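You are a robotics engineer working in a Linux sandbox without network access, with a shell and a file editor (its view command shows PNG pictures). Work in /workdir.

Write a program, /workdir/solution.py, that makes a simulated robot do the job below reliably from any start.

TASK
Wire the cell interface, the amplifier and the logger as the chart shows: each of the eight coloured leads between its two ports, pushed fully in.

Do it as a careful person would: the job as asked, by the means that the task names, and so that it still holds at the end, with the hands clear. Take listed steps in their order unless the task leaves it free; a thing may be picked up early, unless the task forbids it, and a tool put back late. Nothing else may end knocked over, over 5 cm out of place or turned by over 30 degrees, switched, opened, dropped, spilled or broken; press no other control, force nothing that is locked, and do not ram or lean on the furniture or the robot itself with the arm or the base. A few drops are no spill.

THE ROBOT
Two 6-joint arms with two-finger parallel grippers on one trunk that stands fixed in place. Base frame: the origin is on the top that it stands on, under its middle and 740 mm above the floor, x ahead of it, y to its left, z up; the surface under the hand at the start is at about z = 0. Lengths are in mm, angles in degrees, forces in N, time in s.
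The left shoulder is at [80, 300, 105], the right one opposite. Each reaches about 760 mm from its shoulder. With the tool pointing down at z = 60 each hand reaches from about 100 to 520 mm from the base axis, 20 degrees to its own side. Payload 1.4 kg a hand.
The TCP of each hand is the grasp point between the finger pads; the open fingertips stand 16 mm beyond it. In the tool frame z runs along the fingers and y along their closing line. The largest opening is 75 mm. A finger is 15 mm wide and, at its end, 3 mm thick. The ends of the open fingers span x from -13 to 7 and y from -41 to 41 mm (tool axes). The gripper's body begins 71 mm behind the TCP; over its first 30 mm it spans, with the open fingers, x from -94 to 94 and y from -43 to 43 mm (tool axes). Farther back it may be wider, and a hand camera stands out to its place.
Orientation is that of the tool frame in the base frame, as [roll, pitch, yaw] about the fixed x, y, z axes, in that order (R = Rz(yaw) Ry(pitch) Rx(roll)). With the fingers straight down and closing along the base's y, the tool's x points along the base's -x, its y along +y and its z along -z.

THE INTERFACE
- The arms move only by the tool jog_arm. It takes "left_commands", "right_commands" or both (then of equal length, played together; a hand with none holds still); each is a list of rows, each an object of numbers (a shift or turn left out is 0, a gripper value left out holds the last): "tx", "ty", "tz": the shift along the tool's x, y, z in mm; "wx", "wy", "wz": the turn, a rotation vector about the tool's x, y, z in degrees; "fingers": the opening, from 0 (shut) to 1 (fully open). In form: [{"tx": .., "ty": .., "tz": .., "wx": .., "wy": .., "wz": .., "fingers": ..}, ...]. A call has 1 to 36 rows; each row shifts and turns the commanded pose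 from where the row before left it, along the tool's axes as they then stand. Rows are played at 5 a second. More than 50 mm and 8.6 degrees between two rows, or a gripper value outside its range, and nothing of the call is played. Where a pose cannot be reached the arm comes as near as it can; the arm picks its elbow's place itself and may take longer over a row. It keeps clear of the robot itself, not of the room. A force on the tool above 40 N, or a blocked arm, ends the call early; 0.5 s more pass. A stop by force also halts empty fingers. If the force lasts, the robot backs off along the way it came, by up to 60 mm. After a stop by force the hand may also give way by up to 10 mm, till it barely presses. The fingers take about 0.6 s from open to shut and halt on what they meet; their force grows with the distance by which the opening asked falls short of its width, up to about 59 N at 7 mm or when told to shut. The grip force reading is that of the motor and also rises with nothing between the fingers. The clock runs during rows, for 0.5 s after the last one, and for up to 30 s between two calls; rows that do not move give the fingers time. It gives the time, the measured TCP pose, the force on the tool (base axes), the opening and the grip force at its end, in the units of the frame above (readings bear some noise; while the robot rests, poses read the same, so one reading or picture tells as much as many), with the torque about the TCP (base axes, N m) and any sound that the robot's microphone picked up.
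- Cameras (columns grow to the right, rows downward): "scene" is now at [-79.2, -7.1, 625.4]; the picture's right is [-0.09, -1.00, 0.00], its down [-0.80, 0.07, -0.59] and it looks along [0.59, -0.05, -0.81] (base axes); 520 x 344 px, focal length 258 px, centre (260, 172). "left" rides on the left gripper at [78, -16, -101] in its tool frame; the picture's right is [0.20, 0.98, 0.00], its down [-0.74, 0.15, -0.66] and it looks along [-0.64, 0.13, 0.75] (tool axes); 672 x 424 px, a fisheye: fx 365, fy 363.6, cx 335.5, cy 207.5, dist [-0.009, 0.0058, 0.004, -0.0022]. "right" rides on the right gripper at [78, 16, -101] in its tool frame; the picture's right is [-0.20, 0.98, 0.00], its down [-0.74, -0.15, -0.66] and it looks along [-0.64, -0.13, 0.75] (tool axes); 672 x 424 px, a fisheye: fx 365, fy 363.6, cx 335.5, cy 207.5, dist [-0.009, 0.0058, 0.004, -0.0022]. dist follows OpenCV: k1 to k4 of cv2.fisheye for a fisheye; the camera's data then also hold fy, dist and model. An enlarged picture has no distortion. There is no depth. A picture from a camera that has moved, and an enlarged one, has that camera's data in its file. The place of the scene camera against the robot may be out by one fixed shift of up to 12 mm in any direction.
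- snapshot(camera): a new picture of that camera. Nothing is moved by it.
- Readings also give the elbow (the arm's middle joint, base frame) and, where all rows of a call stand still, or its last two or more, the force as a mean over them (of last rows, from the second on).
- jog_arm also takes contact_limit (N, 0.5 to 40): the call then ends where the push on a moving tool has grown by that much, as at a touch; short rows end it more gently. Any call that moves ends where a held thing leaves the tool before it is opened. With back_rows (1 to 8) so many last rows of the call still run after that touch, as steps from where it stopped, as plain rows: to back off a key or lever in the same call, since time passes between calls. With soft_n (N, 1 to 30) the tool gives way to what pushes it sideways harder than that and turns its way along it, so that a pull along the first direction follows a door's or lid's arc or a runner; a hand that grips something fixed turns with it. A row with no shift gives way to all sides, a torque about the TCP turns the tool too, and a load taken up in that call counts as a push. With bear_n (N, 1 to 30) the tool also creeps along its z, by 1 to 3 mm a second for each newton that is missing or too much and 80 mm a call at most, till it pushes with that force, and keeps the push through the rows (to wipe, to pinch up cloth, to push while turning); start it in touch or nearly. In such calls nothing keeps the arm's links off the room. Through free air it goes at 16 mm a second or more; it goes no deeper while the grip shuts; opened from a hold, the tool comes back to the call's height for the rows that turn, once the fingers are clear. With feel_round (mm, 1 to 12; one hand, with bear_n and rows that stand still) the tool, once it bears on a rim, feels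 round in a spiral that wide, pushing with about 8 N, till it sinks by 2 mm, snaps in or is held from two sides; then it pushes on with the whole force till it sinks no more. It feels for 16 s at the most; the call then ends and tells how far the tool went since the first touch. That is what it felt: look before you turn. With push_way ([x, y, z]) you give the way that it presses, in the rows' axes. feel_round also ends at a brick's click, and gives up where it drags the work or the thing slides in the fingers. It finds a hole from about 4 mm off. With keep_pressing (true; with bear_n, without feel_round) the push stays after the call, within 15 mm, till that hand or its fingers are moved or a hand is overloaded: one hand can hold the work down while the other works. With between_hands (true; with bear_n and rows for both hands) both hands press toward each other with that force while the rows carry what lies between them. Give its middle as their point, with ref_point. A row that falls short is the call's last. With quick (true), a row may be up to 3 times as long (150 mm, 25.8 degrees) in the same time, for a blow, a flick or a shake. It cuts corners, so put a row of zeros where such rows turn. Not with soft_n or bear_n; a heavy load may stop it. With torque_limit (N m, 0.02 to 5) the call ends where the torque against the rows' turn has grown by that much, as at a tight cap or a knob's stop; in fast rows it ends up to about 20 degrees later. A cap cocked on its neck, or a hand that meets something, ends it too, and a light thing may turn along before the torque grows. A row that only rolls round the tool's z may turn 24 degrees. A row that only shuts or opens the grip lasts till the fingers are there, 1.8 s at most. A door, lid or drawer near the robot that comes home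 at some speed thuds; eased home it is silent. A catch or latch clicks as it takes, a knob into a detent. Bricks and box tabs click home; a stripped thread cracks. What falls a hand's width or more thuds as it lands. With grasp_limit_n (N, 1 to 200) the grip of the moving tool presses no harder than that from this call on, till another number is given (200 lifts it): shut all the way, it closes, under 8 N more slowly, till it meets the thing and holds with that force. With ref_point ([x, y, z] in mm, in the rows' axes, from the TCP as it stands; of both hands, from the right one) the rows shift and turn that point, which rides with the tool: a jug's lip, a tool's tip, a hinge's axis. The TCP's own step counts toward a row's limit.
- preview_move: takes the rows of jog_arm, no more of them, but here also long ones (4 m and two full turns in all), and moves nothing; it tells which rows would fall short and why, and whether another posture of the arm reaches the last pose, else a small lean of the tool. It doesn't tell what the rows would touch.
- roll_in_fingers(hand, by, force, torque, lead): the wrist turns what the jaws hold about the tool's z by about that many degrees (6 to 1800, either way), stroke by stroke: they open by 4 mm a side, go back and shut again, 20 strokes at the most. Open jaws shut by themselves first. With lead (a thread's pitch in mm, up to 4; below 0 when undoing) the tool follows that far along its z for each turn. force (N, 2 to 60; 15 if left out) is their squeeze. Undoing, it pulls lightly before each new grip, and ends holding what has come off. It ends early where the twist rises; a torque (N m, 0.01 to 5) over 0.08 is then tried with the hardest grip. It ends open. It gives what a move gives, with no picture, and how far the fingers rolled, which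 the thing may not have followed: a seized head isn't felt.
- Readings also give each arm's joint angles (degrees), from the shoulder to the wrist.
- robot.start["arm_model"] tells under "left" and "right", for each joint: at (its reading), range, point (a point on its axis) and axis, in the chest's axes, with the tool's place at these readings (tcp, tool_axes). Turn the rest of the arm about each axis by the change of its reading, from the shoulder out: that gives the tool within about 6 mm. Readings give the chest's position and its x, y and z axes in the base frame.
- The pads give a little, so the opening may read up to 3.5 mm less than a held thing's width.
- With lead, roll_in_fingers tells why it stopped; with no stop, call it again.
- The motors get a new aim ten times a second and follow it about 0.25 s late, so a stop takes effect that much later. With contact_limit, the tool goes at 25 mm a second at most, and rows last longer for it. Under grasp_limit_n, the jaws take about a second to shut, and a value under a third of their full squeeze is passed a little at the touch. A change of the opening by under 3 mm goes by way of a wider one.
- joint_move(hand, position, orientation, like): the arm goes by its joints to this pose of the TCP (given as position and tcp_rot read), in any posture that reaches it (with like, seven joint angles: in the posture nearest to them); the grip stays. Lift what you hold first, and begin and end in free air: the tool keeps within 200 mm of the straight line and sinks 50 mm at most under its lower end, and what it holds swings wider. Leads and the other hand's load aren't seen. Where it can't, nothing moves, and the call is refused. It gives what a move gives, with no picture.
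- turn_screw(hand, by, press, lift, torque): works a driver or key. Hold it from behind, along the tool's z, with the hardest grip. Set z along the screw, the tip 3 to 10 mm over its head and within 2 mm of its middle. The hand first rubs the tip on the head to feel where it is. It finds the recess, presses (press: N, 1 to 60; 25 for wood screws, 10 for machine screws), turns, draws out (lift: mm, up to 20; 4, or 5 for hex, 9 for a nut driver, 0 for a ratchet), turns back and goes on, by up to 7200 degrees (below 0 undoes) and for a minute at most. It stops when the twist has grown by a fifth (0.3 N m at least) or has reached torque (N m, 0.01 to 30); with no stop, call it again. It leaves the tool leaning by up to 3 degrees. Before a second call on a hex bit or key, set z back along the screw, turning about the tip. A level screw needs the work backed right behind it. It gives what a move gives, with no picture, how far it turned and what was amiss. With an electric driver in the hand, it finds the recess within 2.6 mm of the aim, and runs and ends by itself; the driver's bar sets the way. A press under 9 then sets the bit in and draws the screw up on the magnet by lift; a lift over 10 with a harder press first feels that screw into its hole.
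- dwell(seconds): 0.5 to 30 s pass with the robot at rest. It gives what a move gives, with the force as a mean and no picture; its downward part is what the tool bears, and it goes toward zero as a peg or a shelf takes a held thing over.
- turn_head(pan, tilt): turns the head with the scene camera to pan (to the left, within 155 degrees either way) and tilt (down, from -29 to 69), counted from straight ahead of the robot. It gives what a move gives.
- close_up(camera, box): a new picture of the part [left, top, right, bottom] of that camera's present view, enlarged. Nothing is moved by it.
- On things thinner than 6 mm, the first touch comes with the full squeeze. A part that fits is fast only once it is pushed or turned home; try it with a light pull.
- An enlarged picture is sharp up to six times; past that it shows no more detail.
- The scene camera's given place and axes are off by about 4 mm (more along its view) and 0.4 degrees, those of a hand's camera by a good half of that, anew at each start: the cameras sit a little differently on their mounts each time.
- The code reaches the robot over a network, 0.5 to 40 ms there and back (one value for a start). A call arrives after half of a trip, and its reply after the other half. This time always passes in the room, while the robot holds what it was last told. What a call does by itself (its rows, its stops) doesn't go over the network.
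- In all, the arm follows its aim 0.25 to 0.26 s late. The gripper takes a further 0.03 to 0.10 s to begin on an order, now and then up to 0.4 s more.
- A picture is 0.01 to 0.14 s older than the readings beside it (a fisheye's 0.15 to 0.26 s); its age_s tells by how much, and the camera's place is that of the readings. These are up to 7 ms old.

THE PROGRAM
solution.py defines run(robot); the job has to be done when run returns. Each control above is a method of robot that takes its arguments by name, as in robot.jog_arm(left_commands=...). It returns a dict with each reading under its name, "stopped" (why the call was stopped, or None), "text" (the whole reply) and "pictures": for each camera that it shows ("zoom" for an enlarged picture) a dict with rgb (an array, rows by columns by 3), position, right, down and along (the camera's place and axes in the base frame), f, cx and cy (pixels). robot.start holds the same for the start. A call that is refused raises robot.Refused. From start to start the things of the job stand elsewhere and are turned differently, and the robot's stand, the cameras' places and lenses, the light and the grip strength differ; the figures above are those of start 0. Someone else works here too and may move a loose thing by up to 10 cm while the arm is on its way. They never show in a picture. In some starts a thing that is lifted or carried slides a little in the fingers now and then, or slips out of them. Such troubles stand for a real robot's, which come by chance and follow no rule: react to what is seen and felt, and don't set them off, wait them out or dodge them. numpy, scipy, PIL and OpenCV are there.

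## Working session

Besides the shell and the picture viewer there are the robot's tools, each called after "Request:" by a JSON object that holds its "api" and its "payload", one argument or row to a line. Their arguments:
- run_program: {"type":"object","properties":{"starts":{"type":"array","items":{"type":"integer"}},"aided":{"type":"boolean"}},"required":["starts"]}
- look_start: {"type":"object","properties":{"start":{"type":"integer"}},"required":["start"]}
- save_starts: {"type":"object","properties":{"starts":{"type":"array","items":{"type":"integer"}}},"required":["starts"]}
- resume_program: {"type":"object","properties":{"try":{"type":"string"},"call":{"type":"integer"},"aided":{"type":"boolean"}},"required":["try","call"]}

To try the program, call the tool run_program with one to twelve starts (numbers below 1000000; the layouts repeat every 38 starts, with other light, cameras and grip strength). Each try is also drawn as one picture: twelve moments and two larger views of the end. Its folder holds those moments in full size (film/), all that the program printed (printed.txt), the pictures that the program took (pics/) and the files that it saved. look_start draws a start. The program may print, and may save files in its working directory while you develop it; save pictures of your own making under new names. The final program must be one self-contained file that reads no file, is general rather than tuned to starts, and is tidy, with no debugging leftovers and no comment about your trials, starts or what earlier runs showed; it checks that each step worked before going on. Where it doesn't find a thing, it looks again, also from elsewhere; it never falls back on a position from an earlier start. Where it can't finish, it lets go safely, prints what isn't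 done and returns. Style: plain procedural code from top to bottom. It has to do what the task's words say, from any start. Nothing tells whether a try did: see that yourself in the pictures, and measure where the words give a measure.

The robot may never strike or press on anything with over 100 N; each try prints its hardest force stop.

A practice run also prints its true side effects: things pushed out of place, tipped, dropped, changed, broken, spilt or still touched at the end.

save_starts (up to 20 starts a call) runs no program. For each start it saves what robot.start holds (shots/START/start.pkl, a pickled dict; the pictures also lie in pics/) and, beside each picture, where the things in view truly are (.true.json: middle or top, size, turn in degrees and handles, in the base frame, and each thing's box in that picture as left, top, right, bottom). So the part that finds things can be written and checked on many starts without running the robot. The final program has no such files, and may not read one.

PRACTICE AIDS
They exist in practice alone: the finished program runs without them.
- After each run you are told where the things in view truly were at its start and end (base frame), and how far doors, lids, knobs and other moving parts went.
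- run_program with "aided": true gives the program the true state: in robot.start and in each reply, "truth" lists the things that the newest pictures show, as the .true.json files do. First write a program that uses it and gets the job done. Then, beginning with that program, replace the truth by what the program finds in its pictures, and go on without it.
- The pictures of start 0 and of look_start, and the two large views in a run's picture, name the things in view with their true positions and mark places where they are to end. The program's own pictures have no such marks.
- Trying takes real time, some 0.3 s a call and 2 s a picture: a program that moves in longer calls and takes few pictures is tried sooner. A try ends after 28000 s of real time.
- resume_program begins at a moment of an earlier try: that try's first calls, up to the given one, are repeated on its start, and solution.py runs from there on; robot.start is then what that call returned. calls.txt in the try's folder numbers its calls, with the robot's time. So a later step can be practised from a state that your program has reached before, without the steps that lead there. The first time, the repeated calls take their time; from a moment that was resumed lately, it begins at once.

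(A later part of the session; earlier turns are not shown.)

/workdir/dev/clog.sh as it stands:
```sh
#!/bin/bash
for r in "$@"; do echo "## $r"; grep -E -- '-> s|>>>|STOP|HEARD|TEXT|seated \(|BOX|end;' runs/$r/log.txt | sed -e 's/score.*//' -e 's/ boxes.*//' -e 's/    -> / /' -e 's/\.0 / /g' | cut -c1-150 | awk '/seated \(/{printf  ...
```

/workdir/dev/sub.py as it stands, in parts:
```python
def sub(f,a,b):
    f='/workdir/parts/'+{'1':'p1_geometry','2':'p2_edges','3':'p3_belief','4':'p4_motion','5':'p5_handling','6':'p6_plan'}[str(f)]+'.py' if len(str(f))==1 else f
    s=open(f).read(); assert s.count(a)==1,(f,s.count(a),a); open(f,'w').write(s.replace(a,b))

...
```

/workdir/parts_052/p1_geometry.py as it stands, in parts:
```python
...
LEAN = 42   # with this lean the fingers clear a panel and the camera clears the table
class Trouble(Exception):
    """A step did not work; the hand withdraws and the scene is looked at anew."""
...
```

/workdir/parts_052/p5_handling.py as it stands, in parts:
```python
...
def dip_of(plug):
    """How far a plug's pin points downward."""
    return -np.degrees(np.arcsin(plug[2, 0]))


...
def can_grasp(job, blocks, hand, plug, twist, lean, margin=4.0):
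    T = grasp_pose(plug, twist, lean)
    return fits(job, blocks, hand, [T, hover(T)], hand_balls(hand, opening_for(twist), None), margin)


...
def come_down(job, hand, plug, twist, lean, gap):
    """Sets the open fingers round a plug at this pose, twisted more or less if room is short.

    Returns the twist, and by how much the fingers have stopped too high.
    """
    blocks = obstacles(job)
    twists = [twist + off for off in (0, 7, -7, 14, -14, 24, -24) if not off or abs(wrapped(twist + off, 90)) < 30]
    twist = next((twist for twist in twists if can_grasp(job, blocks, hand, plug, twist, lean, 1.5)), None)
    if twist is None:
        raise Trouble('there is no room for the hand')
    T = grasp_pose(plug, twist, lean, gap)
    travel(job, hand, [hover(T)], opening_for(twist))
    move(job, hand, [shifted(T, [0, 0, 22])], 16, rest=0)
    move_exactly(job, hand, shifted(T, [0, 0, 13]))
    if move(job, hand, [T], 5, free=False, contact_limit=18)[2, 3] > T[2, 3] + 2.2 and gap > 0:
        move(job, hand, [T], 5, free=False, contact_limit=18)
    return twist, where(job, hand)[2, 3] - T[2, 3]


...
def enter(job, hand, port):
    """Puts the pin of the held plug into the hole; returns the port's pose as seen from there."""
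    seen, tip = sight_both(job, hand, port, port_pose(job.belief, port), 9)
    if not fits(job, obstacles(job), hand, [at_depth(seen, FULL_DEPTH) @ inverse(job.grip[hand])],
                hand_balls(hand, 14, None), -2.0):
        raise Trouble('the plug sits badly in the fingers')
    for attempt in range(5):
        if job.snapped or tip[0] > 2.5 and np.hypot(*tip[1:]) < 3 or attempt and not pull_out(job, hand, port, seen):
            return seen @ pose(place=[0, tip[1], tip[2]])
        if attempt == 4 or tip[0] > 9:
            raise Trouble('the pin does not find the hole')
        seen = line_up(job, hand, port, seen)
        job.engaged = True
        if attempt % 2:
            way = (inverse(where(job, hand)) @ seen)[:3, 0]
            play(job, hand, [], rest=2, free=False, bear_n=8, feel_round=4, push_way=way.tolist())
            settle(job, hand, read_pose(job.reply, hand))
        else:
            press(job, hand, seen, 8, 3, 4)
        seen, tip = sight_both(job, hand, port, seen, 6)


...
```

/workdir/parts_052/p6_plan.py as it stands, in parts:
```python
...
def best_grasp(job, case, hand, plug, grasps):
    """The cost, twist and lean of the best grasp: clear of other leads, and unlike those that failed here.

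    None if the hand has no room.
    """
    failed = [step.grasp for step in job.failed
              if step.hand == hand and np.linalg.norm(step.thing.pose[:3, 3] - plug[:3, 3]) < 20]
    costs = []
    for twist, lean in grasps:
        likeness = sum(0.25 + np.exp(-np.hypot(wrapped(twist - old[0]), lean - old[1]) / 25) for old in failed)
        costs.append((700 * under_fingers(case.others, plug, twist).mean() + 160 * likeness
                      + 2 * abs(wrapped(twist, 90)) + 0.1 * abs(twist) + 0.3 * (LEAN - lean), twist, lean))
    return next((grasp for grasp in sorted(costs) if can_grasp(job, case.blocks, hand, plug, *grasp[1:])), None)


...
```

```bash
cd /workdir && python - <<'E'
import sys; sys.path.insert(0,'dev')
from sub import *
sub(5,'''    """Sets the open fingers round a plug at this pose, twisted more or less if room is short.
''','''    """Sets the open fingers round a plug at this pose, with another twist or more lean if room or reach is short.
''')
sub(5,'''    twist = next((twist for twist in twists if can_grasp(job, blocks, hand, plug, twist, lean, 1.5)), None)
    if twist is None:
        raise Trouble('there is no room for the hand')
''','''    leans = [lean + more for more in (0, 5, 10) if not more or lean + more - dip_of(plug) < LEAN + 2]
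    for twist, lean in product(twists, leans):
        if can_grasp(job, blocks, hand, plug, twist, lean, 1.5):
            break
    else:
        raise Trouble('there is no room for the hand')
''')
sub(6,"sum(0.25 + np.exp(","sum(0.6 + np.exp(")
sub(5,"for attempt in range(5):\n        if job.snapped or","for attempt in range(6):\n        if job.snapped or")
sub(5,"if attempt == 4 or","if attempt == 5 or")
sub(5,"if attempt % 2:","if attempt in (2, 4):")
E
awk 'length>120{print FILENAME": "FNR": "length}' parts/*.py; dev/build.sh; grep -n -A22 '^def enter' parts/p5_handling.py
```

```text
1980 solution.py
224:def enter(job, hand, port):
225-    """Puts the pin of the held plug into the hole; returns the port's pose as seen from there."""
226-    seen, tip = sight_both(job, hand, port, port_pose(job.belief, port), 9)
227-    if not fits(job, obstacles(job), hand, [at_depth(seen, FULL_DEPTH) @ inverse(job.grip[hand])],
228-                hand_balls(hand, 14, None), -2.0):
229-        raise Trouble('the plug sits badly in the fingers')
230-    for attempt in range(6):
231-        if job.snapped or tip[0] > 2.5 and np.hypot(*tip[1:]) < 3 or attempt and not pull_out(job, hand, port, seen):
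232-            return seen @ pose(place=[0, tip[1], tip[2]])
233-        if attempt == 5 or tip[0] > 9:
234-            raise Trouble('the pin does not find the hole')
235-        seen = line_up(job, hand, port, seen)
236-        job.engaged = True
237-        if attempt in (2, 4):
238-            way = (inverse(where(job, hand)) @ seen)[:3, 0]
239-            play(job, hand, [], rest=2, free=False, bear_n=8, feel_round=4, push_way=way.tolist())
240-            settle(job, hand, read_pose(job.reply, hand))
241-        else:
242-            press(job, hand, seen, 8, 3, 4)
243-        seen, tip = sight_both(job, hand, port, seen, 6)
244-
245-
246-def push_home(job, hand, port, seen):
```

Request:
{"api": "run_program", "payload": {
  "starts": [70,109,72,119,189,100,117,122,128,170,130,149]
}}

```text
start 70: the program ran to its end; ended at 1173 s after 848 calls; force stops 0; side effects: none; picture: runs/054_start70/film.png
truly, at the start (base frame, mm): yellow lead middle [223.0, 110.0, 3.0]; yellow plug middle [224.0, 293.0, 7.0], turned -76.0 degrees; yellow plug middle [221.0, -72.0, 7.0], turned -112.0 degrees; purple lead middle [263.0, 150.0, 3.0]; purple plug middle [262.0, 333.0, 7.0], turned -76.0 degrees; purple plug middle [262.0, -32.0, 7.0], turned -112.0 degrees; white lead middle [302.0, 177.0, 3.0]; white plug middle [297.0, 360.0, 7.0], turned -67.0 degrees; white plug middle [306.0, -5.0, 7.0], turned -104.0 degrees; red lead middle [386.0, 140.0, 3.0]; red plug middle [459.0, 305.0, 7.0], turned 5.0 degrees; red plug middle [373.0, -50.0, 7.0], turned 121.0 degrees; green lead middle [170.0, -335.0, 3.0]; green plug middle [165.0, -152.0, 7.0], turned -68.0 degrees; green plug middle [174.0, -517.0, 7.0], turned -104.0 degrees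; black lead middle [243.0, -367.0, 3.0]
truly, at the end (base frame, mm): yellow lead middle [313.0, -15.0, 26.0]; yellow plug middle [399.0, -133.0, 42.0], turned 62.0 degrees; yellow plug middle [371.0, 120.0, 42.0], turned -117.0 degrees; purple lead middle [312.0, -93.0, 24.0]; purple plug middle [380.0, 24.0, 42.0], turned 89.0 degrees; purple plug middle [399.0, -165.0, 42.0], turned -115.0 degrees; white lead middle [308.0, -277.0, 19.0]; white plug middle [399.0, -323.0, 42.0], turned 6.0 degrees; white plug middle [399.0, -229.0, 42.0], turned -114.0 degrees; red lead middle [303.0, 64.0, 21.0]; red plug middle [399.0, -69.0, 42.0], turned -68.0 degrees; red plug middle [365.0, 184.0, 42.0], turned -148.0 degrees; green lead middle [300.0, -13.0, 35.0]; green plug middle [398.0, -101.0, 41.0], turned -1.0 degrees; green plug middle [374.0, 88.0, 42.0], turned -23.0 degrees; black lead middle [307.0, -309.0, 22.0]
white lead: there is no room for the hand
all eight leads are fully in

start 109: the program ran to its end; ended at 1111 s after 789 calls; force stops 0; side effects: none; picture: runs/054_start109/film.png
truly, at the start (base frame, mm): yellow lead middle [102.0, 42.0, 3.0]; yellow plug middle [127.0, 223.0, 7.0], turned -84.0 degrees; yellow plug middle [76.0, -138.0, 7.0], turned -119.0 degrees; purple lead middle [255.0, 90.0, 3.0]; purple plug middle [239.0, 272.0, 7.0], turned -71.0 degrees; purple plug middle [270.0, -91.0, 7.0], turned -106.0 degrees; white lead middle [309.0, 121.0, 3.0]; white plug middle [309.0, 304.0, 7.0], turned -69.0 degrees; white plug middle [307.0, -61.0, 7.0], turned -106.0 degrees; red lead middle [406.0, 122.0, 3.0]; red plug middle [444.0, 300.0, 7.0], turned -84.0 degrees; red plug middle [370.0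, -57.0, 7.0], turned -123.0 degrees; green lead middle [181.0, -337.0, 3.0]; green plug middle [216.0, -158.0, 7.0], turned -80.0 degrees; green plug middle [145.0, -516.0, 7.0], turned -117.0 degrees; black lead middle [363.0, -493.0, 3.0]
truly, at the end (base frame, mm): yellow lead middle [347.0, -45.0, 45.0]; yellow plug middle [398.0, -183.0, 42.0], turned 9.0 degrees; yellow plug middle [399.0, 71.0, 42.0], turned -90.0 degrees; purple lead middle [308.0, -119.0, 25.0]; purple plug middle [398.0, -215.0, 42.0], turned 79.0 degrees; purple plug middle [399.0, -25.0, 42.0], turned -70.0 degrees; white lead middle [297.0, -330.0, 22.0]; white plug middle [398.0, -279.0, 42.0], turned 43.0 degrees; white plug middle [397.0, -380.0, 42.0], turned -148.0 degrees; red lead middle [328.0, 8.0, 23.0]; red plug middle [399.0, -119.0, 42.0], turned 17.0 degrees; red plug middle [399.0, 135.0, 42.0], turned -155.0 degrees; green lead middle [306.0, -57.0, 28.0]; green plug middle [399.0, 39.0, 42.0], turned 50.0 degrees; green plug middle [399.0, -151.0, 42.0], turned 177.0 degrees; black lead middle [308.0, -363.0, 19.0]
all eight leads are fully in

start 72: the program ran to its end; ended at 1015 s after 740 calls; force stops 0; side effects: none; picture: runs/054_start72/film.png
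truly, at the start (base frame, mm): yellow lead middle [202.0, 137.0, 3.0]; yellow plug middle [197.0, 320.0, 7.0], turned -75.0 degrees; yellow plug middle [205.0, -45.0, 7.0], turned -110.0 degrees; purple lead middle [163.0, 110.0, 3.0]; purple plug middle [163.0, 293.0, 7.0], turned -76.0 degrees; purple plug middle [161.0, -72.0, 7.0], turned -112.0 degrees; white lead middle [265.0, 164.0, 3.0]; white plug middle [252.0, 346.0, 7.0], turned -65.0 degrees; white plug middle [276.0, -18.0, 7.0], turned -102.0 degrees; red lead middle [363.0, 105.0, 3.0]; red plug middle [364.0, 287.0, 7.0], turned -73.0 degrees; red plug middle [361.0, -78.0, 7.0], turned -110.0 degrees; green lead middle [161.0, -327.0, 3.0]; green plug middle [129.0, -147.0, 7.0], turned -59.0 degrees; green plug middle [192.0, -507.0, 7.0], turned -95.0 degrees; black lead middle [324.0, -287.0, 4.0]
truly, at the end (base frame, mm): yellow lead middle [320.0, -6.0, 26.0]; yellow plug middle [390.0, 126.0, 42.0], turned -6.0 degrees; yellow plug middle [399.0, -133.0, 42.0], turned -126.0 degrees; purple lead middle [312.0, -70.0, 23.0]; purple plug middle [398.0, -165.0, 42.0], turned 6.0 degrees; purple plug middle [398.0, 31.0, 42.0], turned -132.0 degrees; white lead middle [306.0, -277.0, 25.0]; white plug middle [399.0, -323.0, 42.0], turned 9.0 degrees; white plug middle [398.0, -229.0, 42.0], turned -164.0 degrees; red lead middle [323.0, 58.0, 18.0]; red plug middle [399.0, -69.0, 42.0], turned 89.0 degrees; red plug middle [385.0, 190.0, 42.0], turned 97.0 degrees; green lead middle [311.0, -7.0, 27.0]; green plug middle [399.0, -101.0, 42.0], turned 70.0 degrees; green plug middle [393.0, 94.0, 42.0], turned -114.0 degrees; black lead middle [298.0, -310.0, 21.0]
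all eight leads are fully in

start 119: the program ran to its end; ended at 1194 s after 830 calls; force stops 0; side effects: none; picture: runs/054_start119/film.png
truly, at the start (base frame, mm): yellow lead middle [201.0, 197.0, 3.0]; yellow plug middle [229.0, 378.0, 7.0], turned -85.0 degrees; yellow plug middle [171.0, 17.0, 7.0], turned -120.0 degrees; purple lead middle [264.0, 343.0, 3.0]; purple plug middle [271.0, 526.0, 7.0], turned -78.0 degrees; purple plug middle [255.0, 161.0, 7.0], turned -114.0 degrees; white lead middle [382.0, 245.0, 5.0]; white plug middle [401.0, 428.0, 7.0], turned -85.0 degrees; white plug middle [386.0, 63.0, 7.0], turned 57.0 degrees; red lead middle [356.0, 324.0, 3.0]; red plug middle [354.0, 506.0, 7.0], turned -72.0 degrees; red plug middle [355.0, 141.0, 7.0], turned 106.0 degrees; green lead middle [234.0, -296.0, 3.0]; green plug middle [226.0, -110.0, 7.0], turned -9.0 degrees; green plug middle [305.0, -466.0, 7.0], turned -141.0 degrees; black lead middle [213.0, -117.0, 3.0]
truly, at the end (base frame, mm): yellow lead middle [325.0, 143.0, 40.0]; yellow plug middle [399.0, 17.0, 42.0], turned 94.0 degrees; yellow plug middle [399.0, 271.0, 42.0], turned 25.0 degrees; purple lead middle [319.0, 62.0, 30.0]; purple plug middle [399.0, 175.0, 42.0], turned 85.0 degrees; purple plug middle [399.0, -15.0, 42.0], turned -90.0 degrees; white lead middle [302.0, -138.0, 24.0]; white plug middle [399.0, -172.0, 42.0], turned 84.0 degrees; white plug middle [398.0, -79.0, 42.0], turned -115.0 degrees; red lead middle [322.0, 210.0, 29.0]; red plug middle [399.0, 335.0, 42.0], turned -60.0 degrees; red plug middle [398.0, 81.0, 42.0], turned -179.0 degrees; green lead middle [308.0, 140.0, 28.0]; green plug middle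 [399.0, 49.0, 42.0], turned 33.0 degrees; green plug middle [399.0, 239.0, 42.0], turned -96.0 degrees; black lead middle [297.0, -160.0, 22.0]
all eight leads are fully in

start 189: the program ran to its end; ended at 1231 s after 863 calls; force stops 0; side effects: none; picture: runs/054_start189/film.png
truly, at the start (base frame, mm): yellow lead middle [161.0, 68.0, 5.0]; yellow plug middle [217.0, 239.0, 7.0], turned -115.0 degrees; yellow plug middle [107.0, -104.0, 7.0], turned -129.0 degrees; purple lead middle [176.0, 141.0, 3.0]; purple plug middle [171.0, 323.0, 7.0], turned -67.0 degrees; purple plug middle [187.0, -40.0, 7.0], turned -115.0 degrees; white lead middle [290.0, 161.0, 3.0]; white plug middle [293.0, 344.0, 7.0], turned -70.0 degrees; white plug middle [286.0, -21.0, 7.0], turned -106.0 degrees; red lead middle [357.0, 178.0, 3.0]; red plug middle [374.0, 360.0, 7.0], turned -79.0 degrees; red plug middle [338.0, -3.0, 7.0], turned -115.0 degrees; green lead middle [232.0, -408.0, 3.0]; green plug middle [247.0, -225.0, 7.0], turned -74.0 degrees; green plug middle [216.0, -589.0, 7.0], turned -110.0 degrees; black lead middle [342.0, -196.0, 4.0]
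truly, at the end (base frame, mm): yellow lead middle [321.0, -6.0, 29.0]; yellow plug middle [399.0, 121.0, 42.0], turned 34.0 degrees; purple lead middle [310.0, -69.0, 27.0]; purple plug middle [398.0, -165.0, 42.0], turned 79.0 degrees; purple plug middle [399.0, 25.0, 42.0], turned 174.0 degrees; white lead middle [303.0, -275.0, 28.0]; white plug middle [394.0, -329.0, 42.0], turned 11.0 degrees; white plug middle [398.0, -229.0, 42.0], turned -112.0 degrees; red lead middle [326.0, 58.0, 26.0]; red plug middle [399.0, -69.0, 42.0], turned 21.0 degrees; red plug middle [399.0, 185.0, 42.0], turned 128.0 degrees; green lead middle [315.0, -7.0, 26.0]; green plug middle [398.0, -101.0, 42.0], turned -13.0 degrees; black lead middle [293.0, -298.0, 28.0]; black plug middle [389.0, -360.0, 42.0], turned 81.0 degrees; black plug middle [399.0, -261.0, 42.0], turned 90.0 degrees
black lead: there is no room for the hand
black lead: the plug is not seen well in the fingers
all eight leads are fully in

start 100: the program ran to its end; ended at 991 s after 732 calls; force stops 0; side effects: none; picture: runs/054_start100/film.png
truly, at the start (base frame, mm): yellow lead middle [168.0, 84.0, 3.0]; yellow plug middle [220.0, 259.0, 7.0], turned -93.0 degrees; yellow plug middle [115.0, -90.0, 7.0], turned -128.0 degrees; purple lead middle [263.0, 142.0, 3.0]; purple plug middle [265.0, 324.0, 7.0], turned -77.0 degrees; purple plug middle [258.0, -41.0, 7.0], turned -112.0 degrees; white lead middle [308.0, 140.0, 3.0]; white plug middle [305.0, 323.0, 7.0], turned -68.0 degrees; white plug middle [308.0, -42.0, 7.0], turned -105.0 degrees; red lead middle [424.0, 194.0, 3.0]; red plug middle [492.0, 363.0, 7.0], turned -90.0 degrees; red plug middle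 [373.0, 18.0, 7.0], turned -127.0 degrees; green lead middle [193.0, -336.0, 3.0]; green plug middle [203.0, -154.0, 7.0], turned -72.0 degrees; green plug middle [181.0, -518.0, 7.0], turned -109.0 degrees; black lead middle [267.0, -348.0, 4.0]
truly, at the end (base frame, mm): yellow lead middle [324.0, -8.0, 39.0]; yellow plug middle [399.0, -133.0, 42.0], turned -139.0 degrees; yellow plug middle [399.0, 121.0, 42.0], turned 61.0 degrees; purple lead middle [318.0, -85.0, 26.0]; purple plug middle [399.0, 25.0, 42.0], turned 82.0 degrees; purple plug middle [398.0, -165.0, 42.0], turned -134.0 degrees; white lead middle [295.0, -268.0, 20.0]; white plug middle [372.0, -322.0, 42.0], turned -4.0 degrees; white plug middle [398.0, -229.0, 42.0], turned -162.0 degrees; red lead middle [324.0, 57.0, 21.0]; red plug middle [399.0, 185.0, 42.0], turned -56.0 degrees; red plug middle [399.0, -69.0, 42.0], turned -122.0 degrees; green lead middle [307.0, -7.0, 25.0]; green plug middle [399.0, 89.0, 42.0], turned 67.0 degrees; green plug middle [399.0, -101.0, 42.0], turned -162.0 degrees; black lead middle [291.0, -298.0, 24.0]
all eight leads are fully in

start 117: the program ran to its end; ended at 1249 s after 868 calls; force stops 0; side effects: none; picture: runs/054_start117/film.png
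truly, at the start (base frame, mm): yellow lead middle [190.0, 288.0, 3.0]; yellow plug middle [178.0, 471.0, 7.0], turned -72.0 degrees; yellow plug middle [200.0, 106.0, 7.0], turned -108.0 degrees; purple lead middle [261.0, 320.0, 3.0]; purple plug middle [268.0, 503.0, 7.0], turned -78.0 degrees; purple plug middle [252.0, 138.0, 7.0], turned -114.0 degrees; white lead middle [305.0, 310.0, 3.0]; white plug middle [304.0, 493.0, 7.0], turned -69.0 degrees; white plug middle [304.0, 128.0, 7.0], turned -106.0 degrees; red lead middle [373.0, 288.0, 3.0]; red plug middle [403.0, 470.0, 7.0], turned -25.0 degrees; red plug middle [383.0, 105.0, 7.0], turned -124.0 degrees; green lead middle [123.0, -84.0, 3.0]; green plug middle [64.0, 89.0, 7.0], turned -50.0 degrees; green plug middle [181.0, -257.0, 7.0], turned -87.0 degrees; black lead middle [214.0, -172.0, 3.0]
truly, at the end (base frame, mm): yellow lead middle [326.0, 140.0, 26.0]; yellow plug middle [398.0, 17.0, 42.0], turned 31.0 degrees; yellow plug middle [372.0, 276.0, 42.0], turned -168.0 degrees; purple lead middle [317.0, 60.0, 23.0]; purple plug middle [384.0, 181.0, 42.0], turned 81.0 degrees; purple plug middle [398.0, -15.0, 42.0], turned -89.0 degrees; white lead middle [303.0, -137.0, 19.0]; white plug middle [398.0, -79.0, 42.0], turned 64.0 degrees; white plug middle [399.0, -173.0, 42.0], turned 26.0 degrees; red lead middle [319.0, 219.0, 22.0]; red plug middle [399.0, 81.0, 42.0], turned -89.0 degrees; red plug middle [364.0, 340.0, 42.0], turned 92.0 degrees; green lead middle [329.0, 125.0, 31.0]; green plug middle [399.0, 49.0, 42.0], turned -90.0 degrees; green plug middle [376.0, 244.0, 42.0], turned -72.0 degrees; black lead middle [297.0, -155.0, 27.0]
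white lead: the plug is not seen well in the fingers
all eight leads are fully in

start 122: the program ran to its end; ended at 1008 s after 735 calls; force stops 0; side effects: none; picture: runs/054_start122/film.png
truly, at the start (base frame, mm): yellow lead middle [157.0, 17.0, 3.0]; yellow plug middle [125.0, 197.0, 7.0], turned -66.0 degrees; yellow plug middle [187.0, -163.0, 7.0], turned -102.0 degrees; purple lead middle [265.0, 115.0, 3.0]; purple plug middle [261.0, 297.0, 7.0], turned -75.0 degrees; purple plug middle [268.0, -68.0, 7.0], turned -110.0 degrees; white lead middle [358.0, 108.0, 3.0]; white plug middle [410.0, 282.0, 7.0], turned -76.0 degrees; white plug middle [305.0, -66.0, 7.0], turned -124.0 degrees; red lead middle [372.0, 75.0, 4.0]; red plug middle [370.0, 255.0, 7.0], turned -88.0 degrees; red plug middle [374.0, -106.0, 7.0], turned -128.0 degrees; green lead middle [176.0, -364.0, 4.0]; green plug middle [134.0, -186.0, 7.0], turned 63.0 degrees; green plug middle [225.0, -542.0, 7.0], turned -69.0 degrees; black lead middle [221.0, -376.0, 3.0]
truly, at the end (base frame, mm): yellow lead middle [319.0, -57.0, 31.0]; yellow plug middle [399.0, -183.0, 42.0], turned 82.0 degrees; yellow plug middle [385.0, 74.0, 42.0], turned -155.0 degrees; purple lead middle [316.0, -138.0, 26.0]; purple plug middle [390.0, -22.0, 42.0], turned 79.0 degrees; purple plug middle [399.0, -215.0, 42.0], turned -100.0 degrees; white lead middle [289.0, -326.0, 22.0]; white plug middle [398.0, -279.0, 42.0], turned 27.0 degrees; white plug middle [378.0, -382.0, 42.0], turned -128.0 degrees; red lead middle [321.0, 6.0, 22.0]; red plug middle [398.0, -119.0, 42.0], turned 35.0 degrees; red plug middle [382.0, 138.0, 42.0], turned 139.0 degrees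; green lead middle [302.0, -60.0, 23.0]; green plug middle [387.0, 42.0, 42.0], turned 55.0 degrees; green plug middle [398.0, -151.0, 42.0], turned -135.0 degrees; black lead middle [297.0, -361.0, 23.0]
all eight leads are fully in

start 128: the program ran to its end; ended at 1106 s after 798 calls; force stops 0; side effects: none; picture: runs/054_start128/film.png
truly, at the start (base frame, mm): yellow lead middle [186.0, 216.0, 8.0]; yellow plug middle [187.0, 31.0, 7.0], turned -85.0 degrees; purple lead middle [158.0, 141.0, 3.0]; purple plug middle [187.0, 321.0, 7.0], turned -118.0 degrees; purple plug middle [127.0, -39.0, 7.0], turned -118.0 degrees; white lead middle [325.0, 187.0, 3.0]; white plug middle [381.0, 363.0, 7.0], turned -92.0 degrees; white plug middle [285.0, 7.0, 7.0], turned 151.0 degrees; red lead middle [342.0, 185.0, 4.0]; red plug middle [334.0, 367.0, 7.0], turned -63.0 degrees; red plug middle [353.0, 5.0, 7.0], turned 180.0 degrees; green lead middle [231.0, -357.0, 3.0]; green plug middle [186.0, -181.0, 7.0], turned -50.0 degrees; green plug middle [296.0, -529.0, 7.0], turned -111.0 degrees; black lead middle [363.0, -362.0, 3.0]; black plug middle [378.0, -180.0, 7.0], turned -75.0 degrees
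truly, at the end (base frame, mm): yellow lead middle [324.0, 41.0, 31.0]; yellow plug middle [399.0, -83.0, 42.0], turned -16.0 degrees; yellow plug middle [398.0, 171.0, 42.0], turned 118.0 degrees; purple lead middle [309.0, -20.0, 26.0]; purple plug middle [398.0, -115.0, 42.0], turned -22.0 degrees; purple plug middle [398.0, 75.0, 42.0], turned -109.0 degrees; white lead middle [299.0, -225.0, 27.0]; white plug middle [385.0, -275.0, 42.0], turned -41.0 degrees; white plug middle [399.0, -179.0, 42.0], turned -137.0 degrees; red lead middle [326.0, 107.0, 25.0]; red plug middle [399.0, -19.0, 42.0], turned -2.0 degrees; red plug middle [399.0, 235.0, 42.0], turned 107.0 degrees; green lead middle [312.0, 38.0, 30.0]; green plug middle [398.0, -51.0, 42.0], turned 0.0 degrees; green plug middle [399.0, 139.0, 42.0], turned -143.0 degrees; black lead middle [296.0, -250.0, 21.0]
all eight leads are fully in

start 170: the program ran to its end; ended at 1635 s after 1114 calls; force stops 0; side effects: none; picture: runs/054_start170/film.png
truly, at the start (base frame, mm): yellow lead middle [137.0, 27.0, 3.0]; yellow plug middle [153.0, 209.0, 7.0], turned -81.0 degrees; yellow plug middle [120.0, -154.0, 7.0], turned -117.0 degrees; purple lead middle [251.0, 93.0, 3.0]; purple plug middle [253.0, 276.0, 7.0], turned -77.0 degrees; purple plug middle [248.0, -89.0, 7.0], turned -112.0 degrees; white lead middle [192.0, 4.0, 3.0]; white plug middle [191.0, 187.0, 7.0], turned -69.0 degrees; white plug middle [191.0, -178.0, 7.0], turned -105.0 degrees; red lead middle [374.0, 84.0, 3.0]; red plug middle [426.0, 259.0, 7.0], turned -62.0 degrees; red plug middle [368.0, -102.0, 7.0], turned -141.0 degrees; green lead middle [233.0, -405.0, 3.0]; green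 plug middle [231.0, -222.0, 7.0], turned -68.0 degrees; green plug middle [232.0, -587.0, 7.0], turned -105.0 degrees; black lead middle [336.0, -474.0, 3.0]
truly, at the end (base frame, mm): yellow lead middle [312.0, -60.0, 31.0]; yellow plug middle [399.0, -182.0, 42.0], turned -38.0 degrees; yellow plug middle [362.0, 73.0, 42.0], turned 173.0 degrees; purple lead middle [310.0, -119.0, 24.0]; purple plug middle [398.0, -215.0, 42.0], turned -81.0 degrees; purple plug middle [369.0, -23.0, 42.0], turned 77.0 degrees; white lead middle [299.0, -329.0, 17.0]; white plug middle [398.0, -279.0, 42.0], turned 85.0 degrees; white plug middle [399.0, -373.0, 42.0], turned -152.0 degrees; red lead middle [317.0, 20.0, 24.0]; red plug middle [399.0, -119.0, 42.0], turned 90.0 degrees; red plug middle [358.0, 136.0, 42.0], turned 139.0 degrees; green lead middle [342.0, -30.0, 38.0]; green plug middle [398.0, -151.0, 42.0], turned -75.0 degrees; green plug middle [364.0, 41.0, 42.0], turned -96.0 degrees; black lead middle [331.0, -347.0, 21.0]
red lead: there is no room for the hand
red lead: the plug sits badly in the fingers
red lead: there is no room for the hand
red lead: the plug sits badly in the fingers
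red lead: there is no room for the hand
orange lead: the plug is not seen well in the fingers
black lead: the plug is not where it was
black lead: the plug is not where it was
black lead: the plug is not where it was
black lead: the plug is not where it was
black lead: the plug is not where it was
black lead: the plug is not where it was
not done, or not seen to be fully in: black

start 130: the program ran to its end; ended at 1139 s after 825 calls; force stops 0; side effects: none; picture: runs/054_start130/film.png
truly, at the start (base frame, mm): yellow lead middle [156.0, 191.0, 3.0]; yellow plug middle [213.0, 364.0, 7.0], turned -94.0 degrees; yellow plug middle [97.0, 18.0, 7.0], turned -130.0 degrees; purple lead middle [262.0, 275.0, 3.0]; purple plug middle [257.0, 457.0, 7.0], turned -74.0 degrees; purple plug middle [265.0, 93.0, 7.0], turned -110.0 degrees; white lead middle [378.0, 235.0, 3.0]; white plug middle [377.0, 417.0, 7.0], turned -69.0 degrees; white plug middle [377.0, 52.0, 7.0], turned -105.0 degrees; red lead middle [343.0, 229.0, 3.0]; red plug middle [347.0, 411.0, 7.0], turned -74.0 degrees; red plug middle [337.0, 46.0, 7.0], turned -111.0 degrees; green lead middle [165.0, -182.0, 3.0]; green plug middle [150.0, 0.0, 7.0], turned -65.0 degrees; black lead middle [255.0, -239.0, 3.0]; black plug middle [252.0, -57.0, 7.0], turned -68.0 degrees
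truly, at the end (base frame, mm): yellow lead middle [321.0, 95.0, 29.0]; yellow plug middle [399.0, -33.0, 42.0], turned -66.0 degrees; yellow plug middle [386.0, 230.0, 42.0], turned 117.0 degrees; purple lead middle [312.0, 24.0, 29.0]; purple plug middle [386.0, 134.0, 42.0], turned 86.0 degrees; purple plug middle [398.0, -65.0, 42.0], turned -122.0 degrees; white lead middle [303.0, -185.0, 22.0]; white plug middle [399.0, -129.0, 42.0], turned 66.0 degrees; white plug middle [398.0, -223.0, 42.0], turned -3.0 degrees; red lead middle [318.0, 162.0, 28.0]; red plug middle [386.0, 294.0, 42.0], turned -66.0 degrees; red plug middle [399.0, 31.0, 42.0], turned -155.0 degrees; green lead middle [304.0, 98.0, 29.0]; green plug middle [398.0, -1.0, 42.0], turned 32.0 degrees; green plug middle [386.0, 198.0, 42.0], turned 70.0 degrees; black lead middle [306.0, -209.0, 27.0]
white lead: the plug is not seen well in the fingers
white lead: the fingers shut on 17.0 mm
all eight leads are fully in

start 149: the program ran to its end; ended at 1076 s after 772 calls; force stops 0; side effects: none; picture: runs/054_start149/film.png
truly, at the start (base frame, mm): yellow lead middle [160.0, 295.0, 3.0]; yellow plug middle [199.0, 473.0, 7.0], turned -88.0 degrees; yellow plug middle [120.0, 117.0, 7.0], turned -124.0 degrees; purple lead middle [256.0, 283.0, 3.0]; purple plug middle [252.0, 465.0, 7.0], turned -75.0 degrees; purple plug middle [258.0, 100.0, 7.0], turned -111.0 degrees; white lead middle [301.0, 260.0, 3.0]; white plug middle [305.0, 443.0, 7.0], turned -71.0 degrees; white plug middle [294.0, 78.0, 7.0], turned -107.0 degrees; red lead middle [348.0, 266.0, 3.0]; red plug middle [367.0, 448.0, 7.0], turned -79.0 degrees; red plug middle [328.0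, 85.0, 7.0], turned -116.0 degrees; green lead middle [241.0, -265.0, 3.0]; green plug middle [223.0, -85.0, 7.0], turned -68.0 degrees; green plug middle [256.0, -446.0, 7.0], turned -101.0 degrees; black lead middle [234.0, -157.0, 5.0]
truly, at the end (base frame, mm): yellow lead middle [314.0, 143.0, 33.0]; yellow plug middle [384.0, 276.0, 42.0], turned -123.0 degrees; yellow plug middle [399.0, 17.0, 42.0], turned 160.0 degrees; purple lead middle [312.0, 67.0, 29.0]; purple plug middle [390.0, 180.0, 42.0], turned 81.0 degrees; purple plug middle [398.0, -15.0, 42.0], turned -105.0 degrees; white lead middle [293.0, -121.0, 19.0]; white plug middle [367.0, -175.0, 42.0], turned -16.0 degrees; white plug middle [398.0, -79.0, 42.0], turned -158.0 degrees; red lead middle [321.0, 207.0, 21.0]; red plug middle [399.0, 81.0, 42.0], turned 40.0 degrees; red plug middle [380.0, 339.0, 42.0], turned 136.0 degrees; green lead middle [308.0, 144.0, 24.0]; green plug middle [399.0, 49.0, 42.0], turned -74.0 degrees; green plug middle [386.0, 244.0, 42.0], turned 96.0 degrees; black lead middle [290.0, -152.0, 37.0]
blue lead: the plug is not seen well in the fingers
all eight leads are fully in
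```

```bash
cd /workdir && rm -rf parts_054 && cp -r parts parts_054 && cp solution.py tmp/solution_054.py && dev/clog.sh 054_start170 | cut -c1-135
```

```text
## 054_start170

[40 t48] s2 red [412. 252.] 81 left grasp 0 4 cost 2230 MOVE to [177.6 -44.8] -105 land 270 300 75 cpu 4.8
[67 t103] s3 red [274. 292.] 75 right grasp 0 42 cost 820 port (1, 1) land 266 -378 -69 cpu 2.3
[69 t115] >>> red lead: there is no room for the hand
[81 t127] s4 red [274. 291.] 72 left grasp 0 42 cost 990 port (0, 0) land 214 -123 -73 cpu 2.1 =>13.60
[120 t185] s5 red [ 218. -149.] -66 left grasp 0 42 cost 10 port (1, 1)  cpu 1.0
[132 t210] >>> red lead: the plug sits badly in the fingers
[149 t226] s6 red [ 223. -140.] -63 right grasp 24 42 cost 215 port (1, 1)  cpu 0.8
[151 t236] >>> red lead: there is no room for the hand
[163 t246] s7 red [ 223. -139.] -63 left grasp -24 42 cost 625 port (1, 1)  cpu 0.9
[175 t273] >>> red lead: the plug sits badly in the fingers
[192 t289] s8 red [ 223. -140.] -63 right grasp 24 42 cost 814 port (1, 1)  cpu 0.9
[194 t298] >>> red lead: there is no room for the hand
[206 t309] s9 red [ 223. -140.] -63 right grasp 180 42 cost 1072 MOVE to [ 223.4 -141.8] -70  cpu 0.9
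[231 t342] s10 red [ 228. -147.] -63 left grasp 24 42 cost 1187 port (1, 1)  cpu 1.2 =>9.11 =>13.34
[308 t431] s11 blue [ 350. -582.] -90 right grasp 12 42 cost 2280 port (1, 5) land 191 -6 85 cpu 2.6 =>13.45
[347 t492] s12 blue [193. -22.] 90 right grasp 0 42 cost 0 port (0, 4)  cpu 1.3
[348 t492] HEARD thud =>13.36
[384 t537] s13 green [ 216. -228.] 90 right grasp 0 42 cost 2680 port (1, 2) land 265 -411 -69 cpu 2.0 =>12.87
[424 t594] s14 green [ 248. -396.] -69 right grasp 0 42 cost 0 port (0, 3)  cpu 1.2 =>12.99
[460 t642] BOX MOVED 0 [-5.5 -1.  -0.   0.  -0.  -1.2]
[460 t642] s15 purple [240. 269.] 87 right grasp 0 42 cost 2826 port (1, 4) land 263 -475 -69 cpu 3.1 =>13.30
[558 t766] s16 purple [ 264. -480.] -69 right grasp 0 42 cost 1 port (0, 5)  cpu 1.0 =>13.39
[597 t817] s17 orange [ 157. -452.] -105 right grasp 0 42 cost 2974 port (1, 0) land 246 -345 -73 cpu 4.3
[617 t862] >>> orange lead: the plug is not seen well in the fingers
[634 t882] s18 black [ 183. -518.] 135 right grasp 180 22 cost 3041 MOVE to [ 270. -300.] -75 land 178 45 105 cpu 2.9
[636 t893] >>> black lead: the plug is not where it was
[648 t902] s19 white [178. 180.] 81 right grasp 0 42 cost 3139 port (1, 6) land 318 -538 -57 cpu 3.1 =>13.01
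[688 t963] s20 white [ 328. -526.] -48 right grasp 0 42 cost 0 port (2, 0)  cpu 1.4 =>13.01
[729 t1014] s21 black [ 198. -412.] -51 right grasp -24 42 cost 3083 port (1, 7) land 318 -570 -57 cpu 2.0
[731 t1024] >>> black lead: the plug is not where it was
[743 t1034] s22 black [ 194. -534.] -60 right grasp -12 42 cost 3347 port (1, 7) land 281 -572 -65 cpu 2.0
[745 t1044] >>> black lead: the plug is not where it was
[757 t1054] s23 black [ 191. -459.] 73 right grasp 180 42 cost 2590 DRAW to [ 238.2 -511.3] 73  cpu 6.2
[764 t1074] STOP stopped in row 4 (right hand): the force on the tool changed by as much as was asked; the commanded pose now l
[781 t1090] s24 black [ 220. -563.] -51 right grasp 0 42 cost 1559 port (1, 7) land 335 -566 -53 cpu 1.8
[783 t1100] >>> black lead: the plug is not where it was
[795 t1110] s25 black [ 198. -546.] 114 right grasp 180 42 cost 2273 MOVE to [ 190. -207.] -90 land 190 150 90 cpu 2.5
[822 t1164] s26 black [ 222. -210.] -15 right grasp 0 42 cost 1742 port (1, 7) land 353 -562 -49 cpu 2.7
[824 t1176] >>> black lead: the plug is not where it was
[836 t1187] s27 black [ 180. -127.] 54 right grasp 0 22 cost 2209 MOVE to [ 190. -407.] -90 land 190 -50 90 cpu 3.7
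[863 t1237] s28 black [ 206. -223.] 60 right grasp 12 42 cost 1764 port (1, 7) land 299 -572 -61 cpu 2.4
[865 t1247] >>> black lead: the plug is not where it was
[877 t1257] s29 black [ 195. -407.] -111 right grasp 0 42 cost 2099 port (1, 7) land 299 -572 -61 cpu 2.6 =>13.54
[915 t1316] s30 yellow [139. 203.] 84 right grasp 0 42 cost 3395 port (1, 3) land 206 -433 -81 cpu 6.6 =>13.11
[961 t1390] s31 yellow [ 228. -420.] -69 right grasp 0 42 cost 1 port (0, 2)  cpu 4.2 =>13.09
[1007 t1453] s32 orange [ 195. -518.] -39 right grasp 12 42 cost 3434 port (1, 0) land 189 153 85 cpu 4.0 =>13.37
[1045 t1513] s33 orange [235. 149.] 75 right grasp 0 42 cost 1 port (0, 1)  cpu 3.3 =>13.16
[1114 t1635] >>> not done, or not seen to be fully in: black
[1114 t1635] end; real 3320 s, cpu 296 s
```

```bash
cd /workdir && wc -l parts/*.py && dev/clog.sh 054_start170 | head -120
```

```text
  176 parts/p1_geometry.py
  182 parts/p2_edges.py
  438 parts/p3_belief.py
  200 parts/p4_motion.py
  332 parts/p5_handling.py
  494 parts/p6_plan.py
 1822 total
## 054_start170

[40 t48] s2 red [412. 252.] 81 left grasp 0 4 cost 2230 MOVE to [177.6 -44.8] -105 land 270 300 75 cpu 4.8
[67 t103] s3 red [274. 292.] 75 right grasp 0 42 cost 820 port (1, 1) land 266 -378 -69 cpu 2.3
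[69 t115] >>> red lead: there is no room for the hand
[81 t127] s4 red [274. 291.] 72 left grasp 0 42 cost 990 port (0, 0) land 214 -123 -73 cpu 2.1 =>13.60
[120 t185] s5 red [ 218. -149.] -66 left grasp 0 42 cost 10 port (1, 1)  cpu 1.0
[132 t210] >>> red lead: the plug sits badly in the fingers
[149 t226] s6 red [ 223. -140.] -63 right grasp 24 42 cost 215 port (1, 1)  cpu 0.8
[151 t236] >>> red lead: there is no room for the hand
[163 t246] s7 red [ 223. -139.] -63 left grasp -24 42 cost 625 port (1, 1)  cpu 0.9
[175 t273] >>> red lead: the plug sits badly in the fingers
[192 t289] s8 red [ 223. -140.] -63 right grasp 24 42 cost 814 port (1, 1)  cpu 0.9
[194 t298] >>> red lead: there is no room for the hand
[206 t309] s9 red [ 223. -140.] -63 right grasp 180 42 cost 1072 MOVE to [ 223.4 -141.8] -70  cpu 0.9
[231 t342] s10 red [ 228. -147.] -63 left grasp 24 42 cost 1187 port (1, 1)  cpu 1.2 =>9.11 =>13.34
[308 t431] s11 blue [ 350. -582.] -90 right grasp 12 42 cost 2280 port (1, 5) land 191 -6 85 cpu 2.6 =>13.45
[347 t492] s12 blue [193. -22.] 90 right grasp 0 42 cost 0 port (0, 4)  cpu 1.3
[348 t492] HEARD thud =>13.36
[384 t537] s13 green [ 216. -228.] 90 right grasp 0 42 cost 2680 port (1, 2) land 265 -411 -69 cpu 2.0 =>12.87
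[424 t594] s14 green [ 248. -396.] -69 right grasp 0 42 cost 0 port (0, 3)  cpu 1.2 =>12.99
[460 t642] BOX MOVED 0 [-5.5 -1.  -0.   0.  -0.  -1.2]
[460 t642] s15 purple [240. 269.] 87 right grasp 0 42 cost 2826 port (1, 4) land 263 -475 -69 cpu 3.1 =>13.30
[558 t766] s16 purple [ 264. -480.] -69 right grasp 0 42 cost 1 port (0, 5)  cpu 1.0 =>13.39
[597 t817] s17 orange [ 157. -452.] -105 right grasp 0 42 cost 2974 port (1, 0) land 246 -345 -73 cpu 4.3
[617 t862] >>> orange lead: the plug is not seen well in the fingers
[634 t882] s18 black [ 183. -518.] 135 right grasp 180 22 cost 3041 MOVE to [ 270. -300.] -75 land 178 45 105 cpu 2.9
[636 t893] >>> black lead: the plug is not where it was
[648 t902] s19 white [178. 180.] 81 right grasp 0 42 cost 3139 port (1, 6) land 318 -538 -57 cpu 3.1 =>13.01
[688 t963] s20 white [ 328. -526.] -48 right grasp 0 42 cost 0 port (2, 0)  cpu 1.4 =>13.01
[729 t1014] s21 black [ 198. -412.] -51 right grasp -24 42 cost 3083 port (1, 7) land 318 -570 -57 cpu 2.0
[731 t1024] >>> black lead: the plug is not where it was
[743 t1034] s22 black [ 194. -534.] -60 right grasp -12 42 cost 3347 port (1, 7) land 281 -572 -65 cpu 2.0
[745 t1044] >>> black lead: the plug is not where it was
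[757 t1054] s23 black [ 191. -459.] 73 right grasp 180 42 cost 2590 DRAW to [ 238.2 -511.3] 73  cpu 6.2
[764 t1074] STOP stopped in row 4 (right hand): the force on the tool changed by as much as was asked; the commanded pose now l
[781 t1090] s24 black [ 220. -563.] -51 right grasp 0 42 cost 1559 port (1, 7) land 335 -566 -53 cpu 1.8
[783 t1100] >>> black lead: the plug is not where it was
[795 t1110] s25 black [ 198. -546.] 114 right grasp 180 42 cost 2273 MOVE to [ 190. -207.] -90 land 190 150 90 cpu 2.5
[822 t1164] s26 black [ 222. -210.] -15 right grasp 0 42 cost 1742 port (1, 7) land 353 -562 -49 cpu 2.7
[824 t1176] >>> black lead: the plug is not where it was
[836 t1187] s27 black [ 180. -127.] 54 right grasp 0 22 cost 2209 MOVE to [ 190. -407.] -90 land 190 -50 90 cpu 3.7
[863 t1237] s28 black [ 206. -223.] 60 right grasp 12 42 cost 1764 port (1, 7) land 299 -572 -61 cpu 2.4
[865 t1247] >>> black lead: the plug is not where it was
[877 t1257] s29 black [ 195. -407.] -111 right grasp 0 42 cost 2099 port (1, 7) land 299 -572 -61 cpu 2.6 =>13.54
[915 t1316] s30 yellow [139. 203.] 84 right grasp 0 42 cost 3395 port (1, 3) land 206 -433 -81 cpu 6.6 =>13.11
[961 t1390] s31 yellow [ 228. -420.] -69 right grasp 0 42 cost 1 port (0, 2)  cpu 4.2 =>13.09
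[1007 t1453] s32 orange [ 195. -518.] -39 right grasp 12 42 cost 3434 port (1, 0) land 189 153 85 cpu 4.0 =>13.37
[1045 t1513] s33 orange [235. 149.] 75 right grasp 0 42 cost 1 port (0, 1)  cpu 3.3 =>13.16
[1114 t1635] >>> not done, or not seen to be fully in: black
[1114 t1635] end; real 3320 s, cpu 296 s
```

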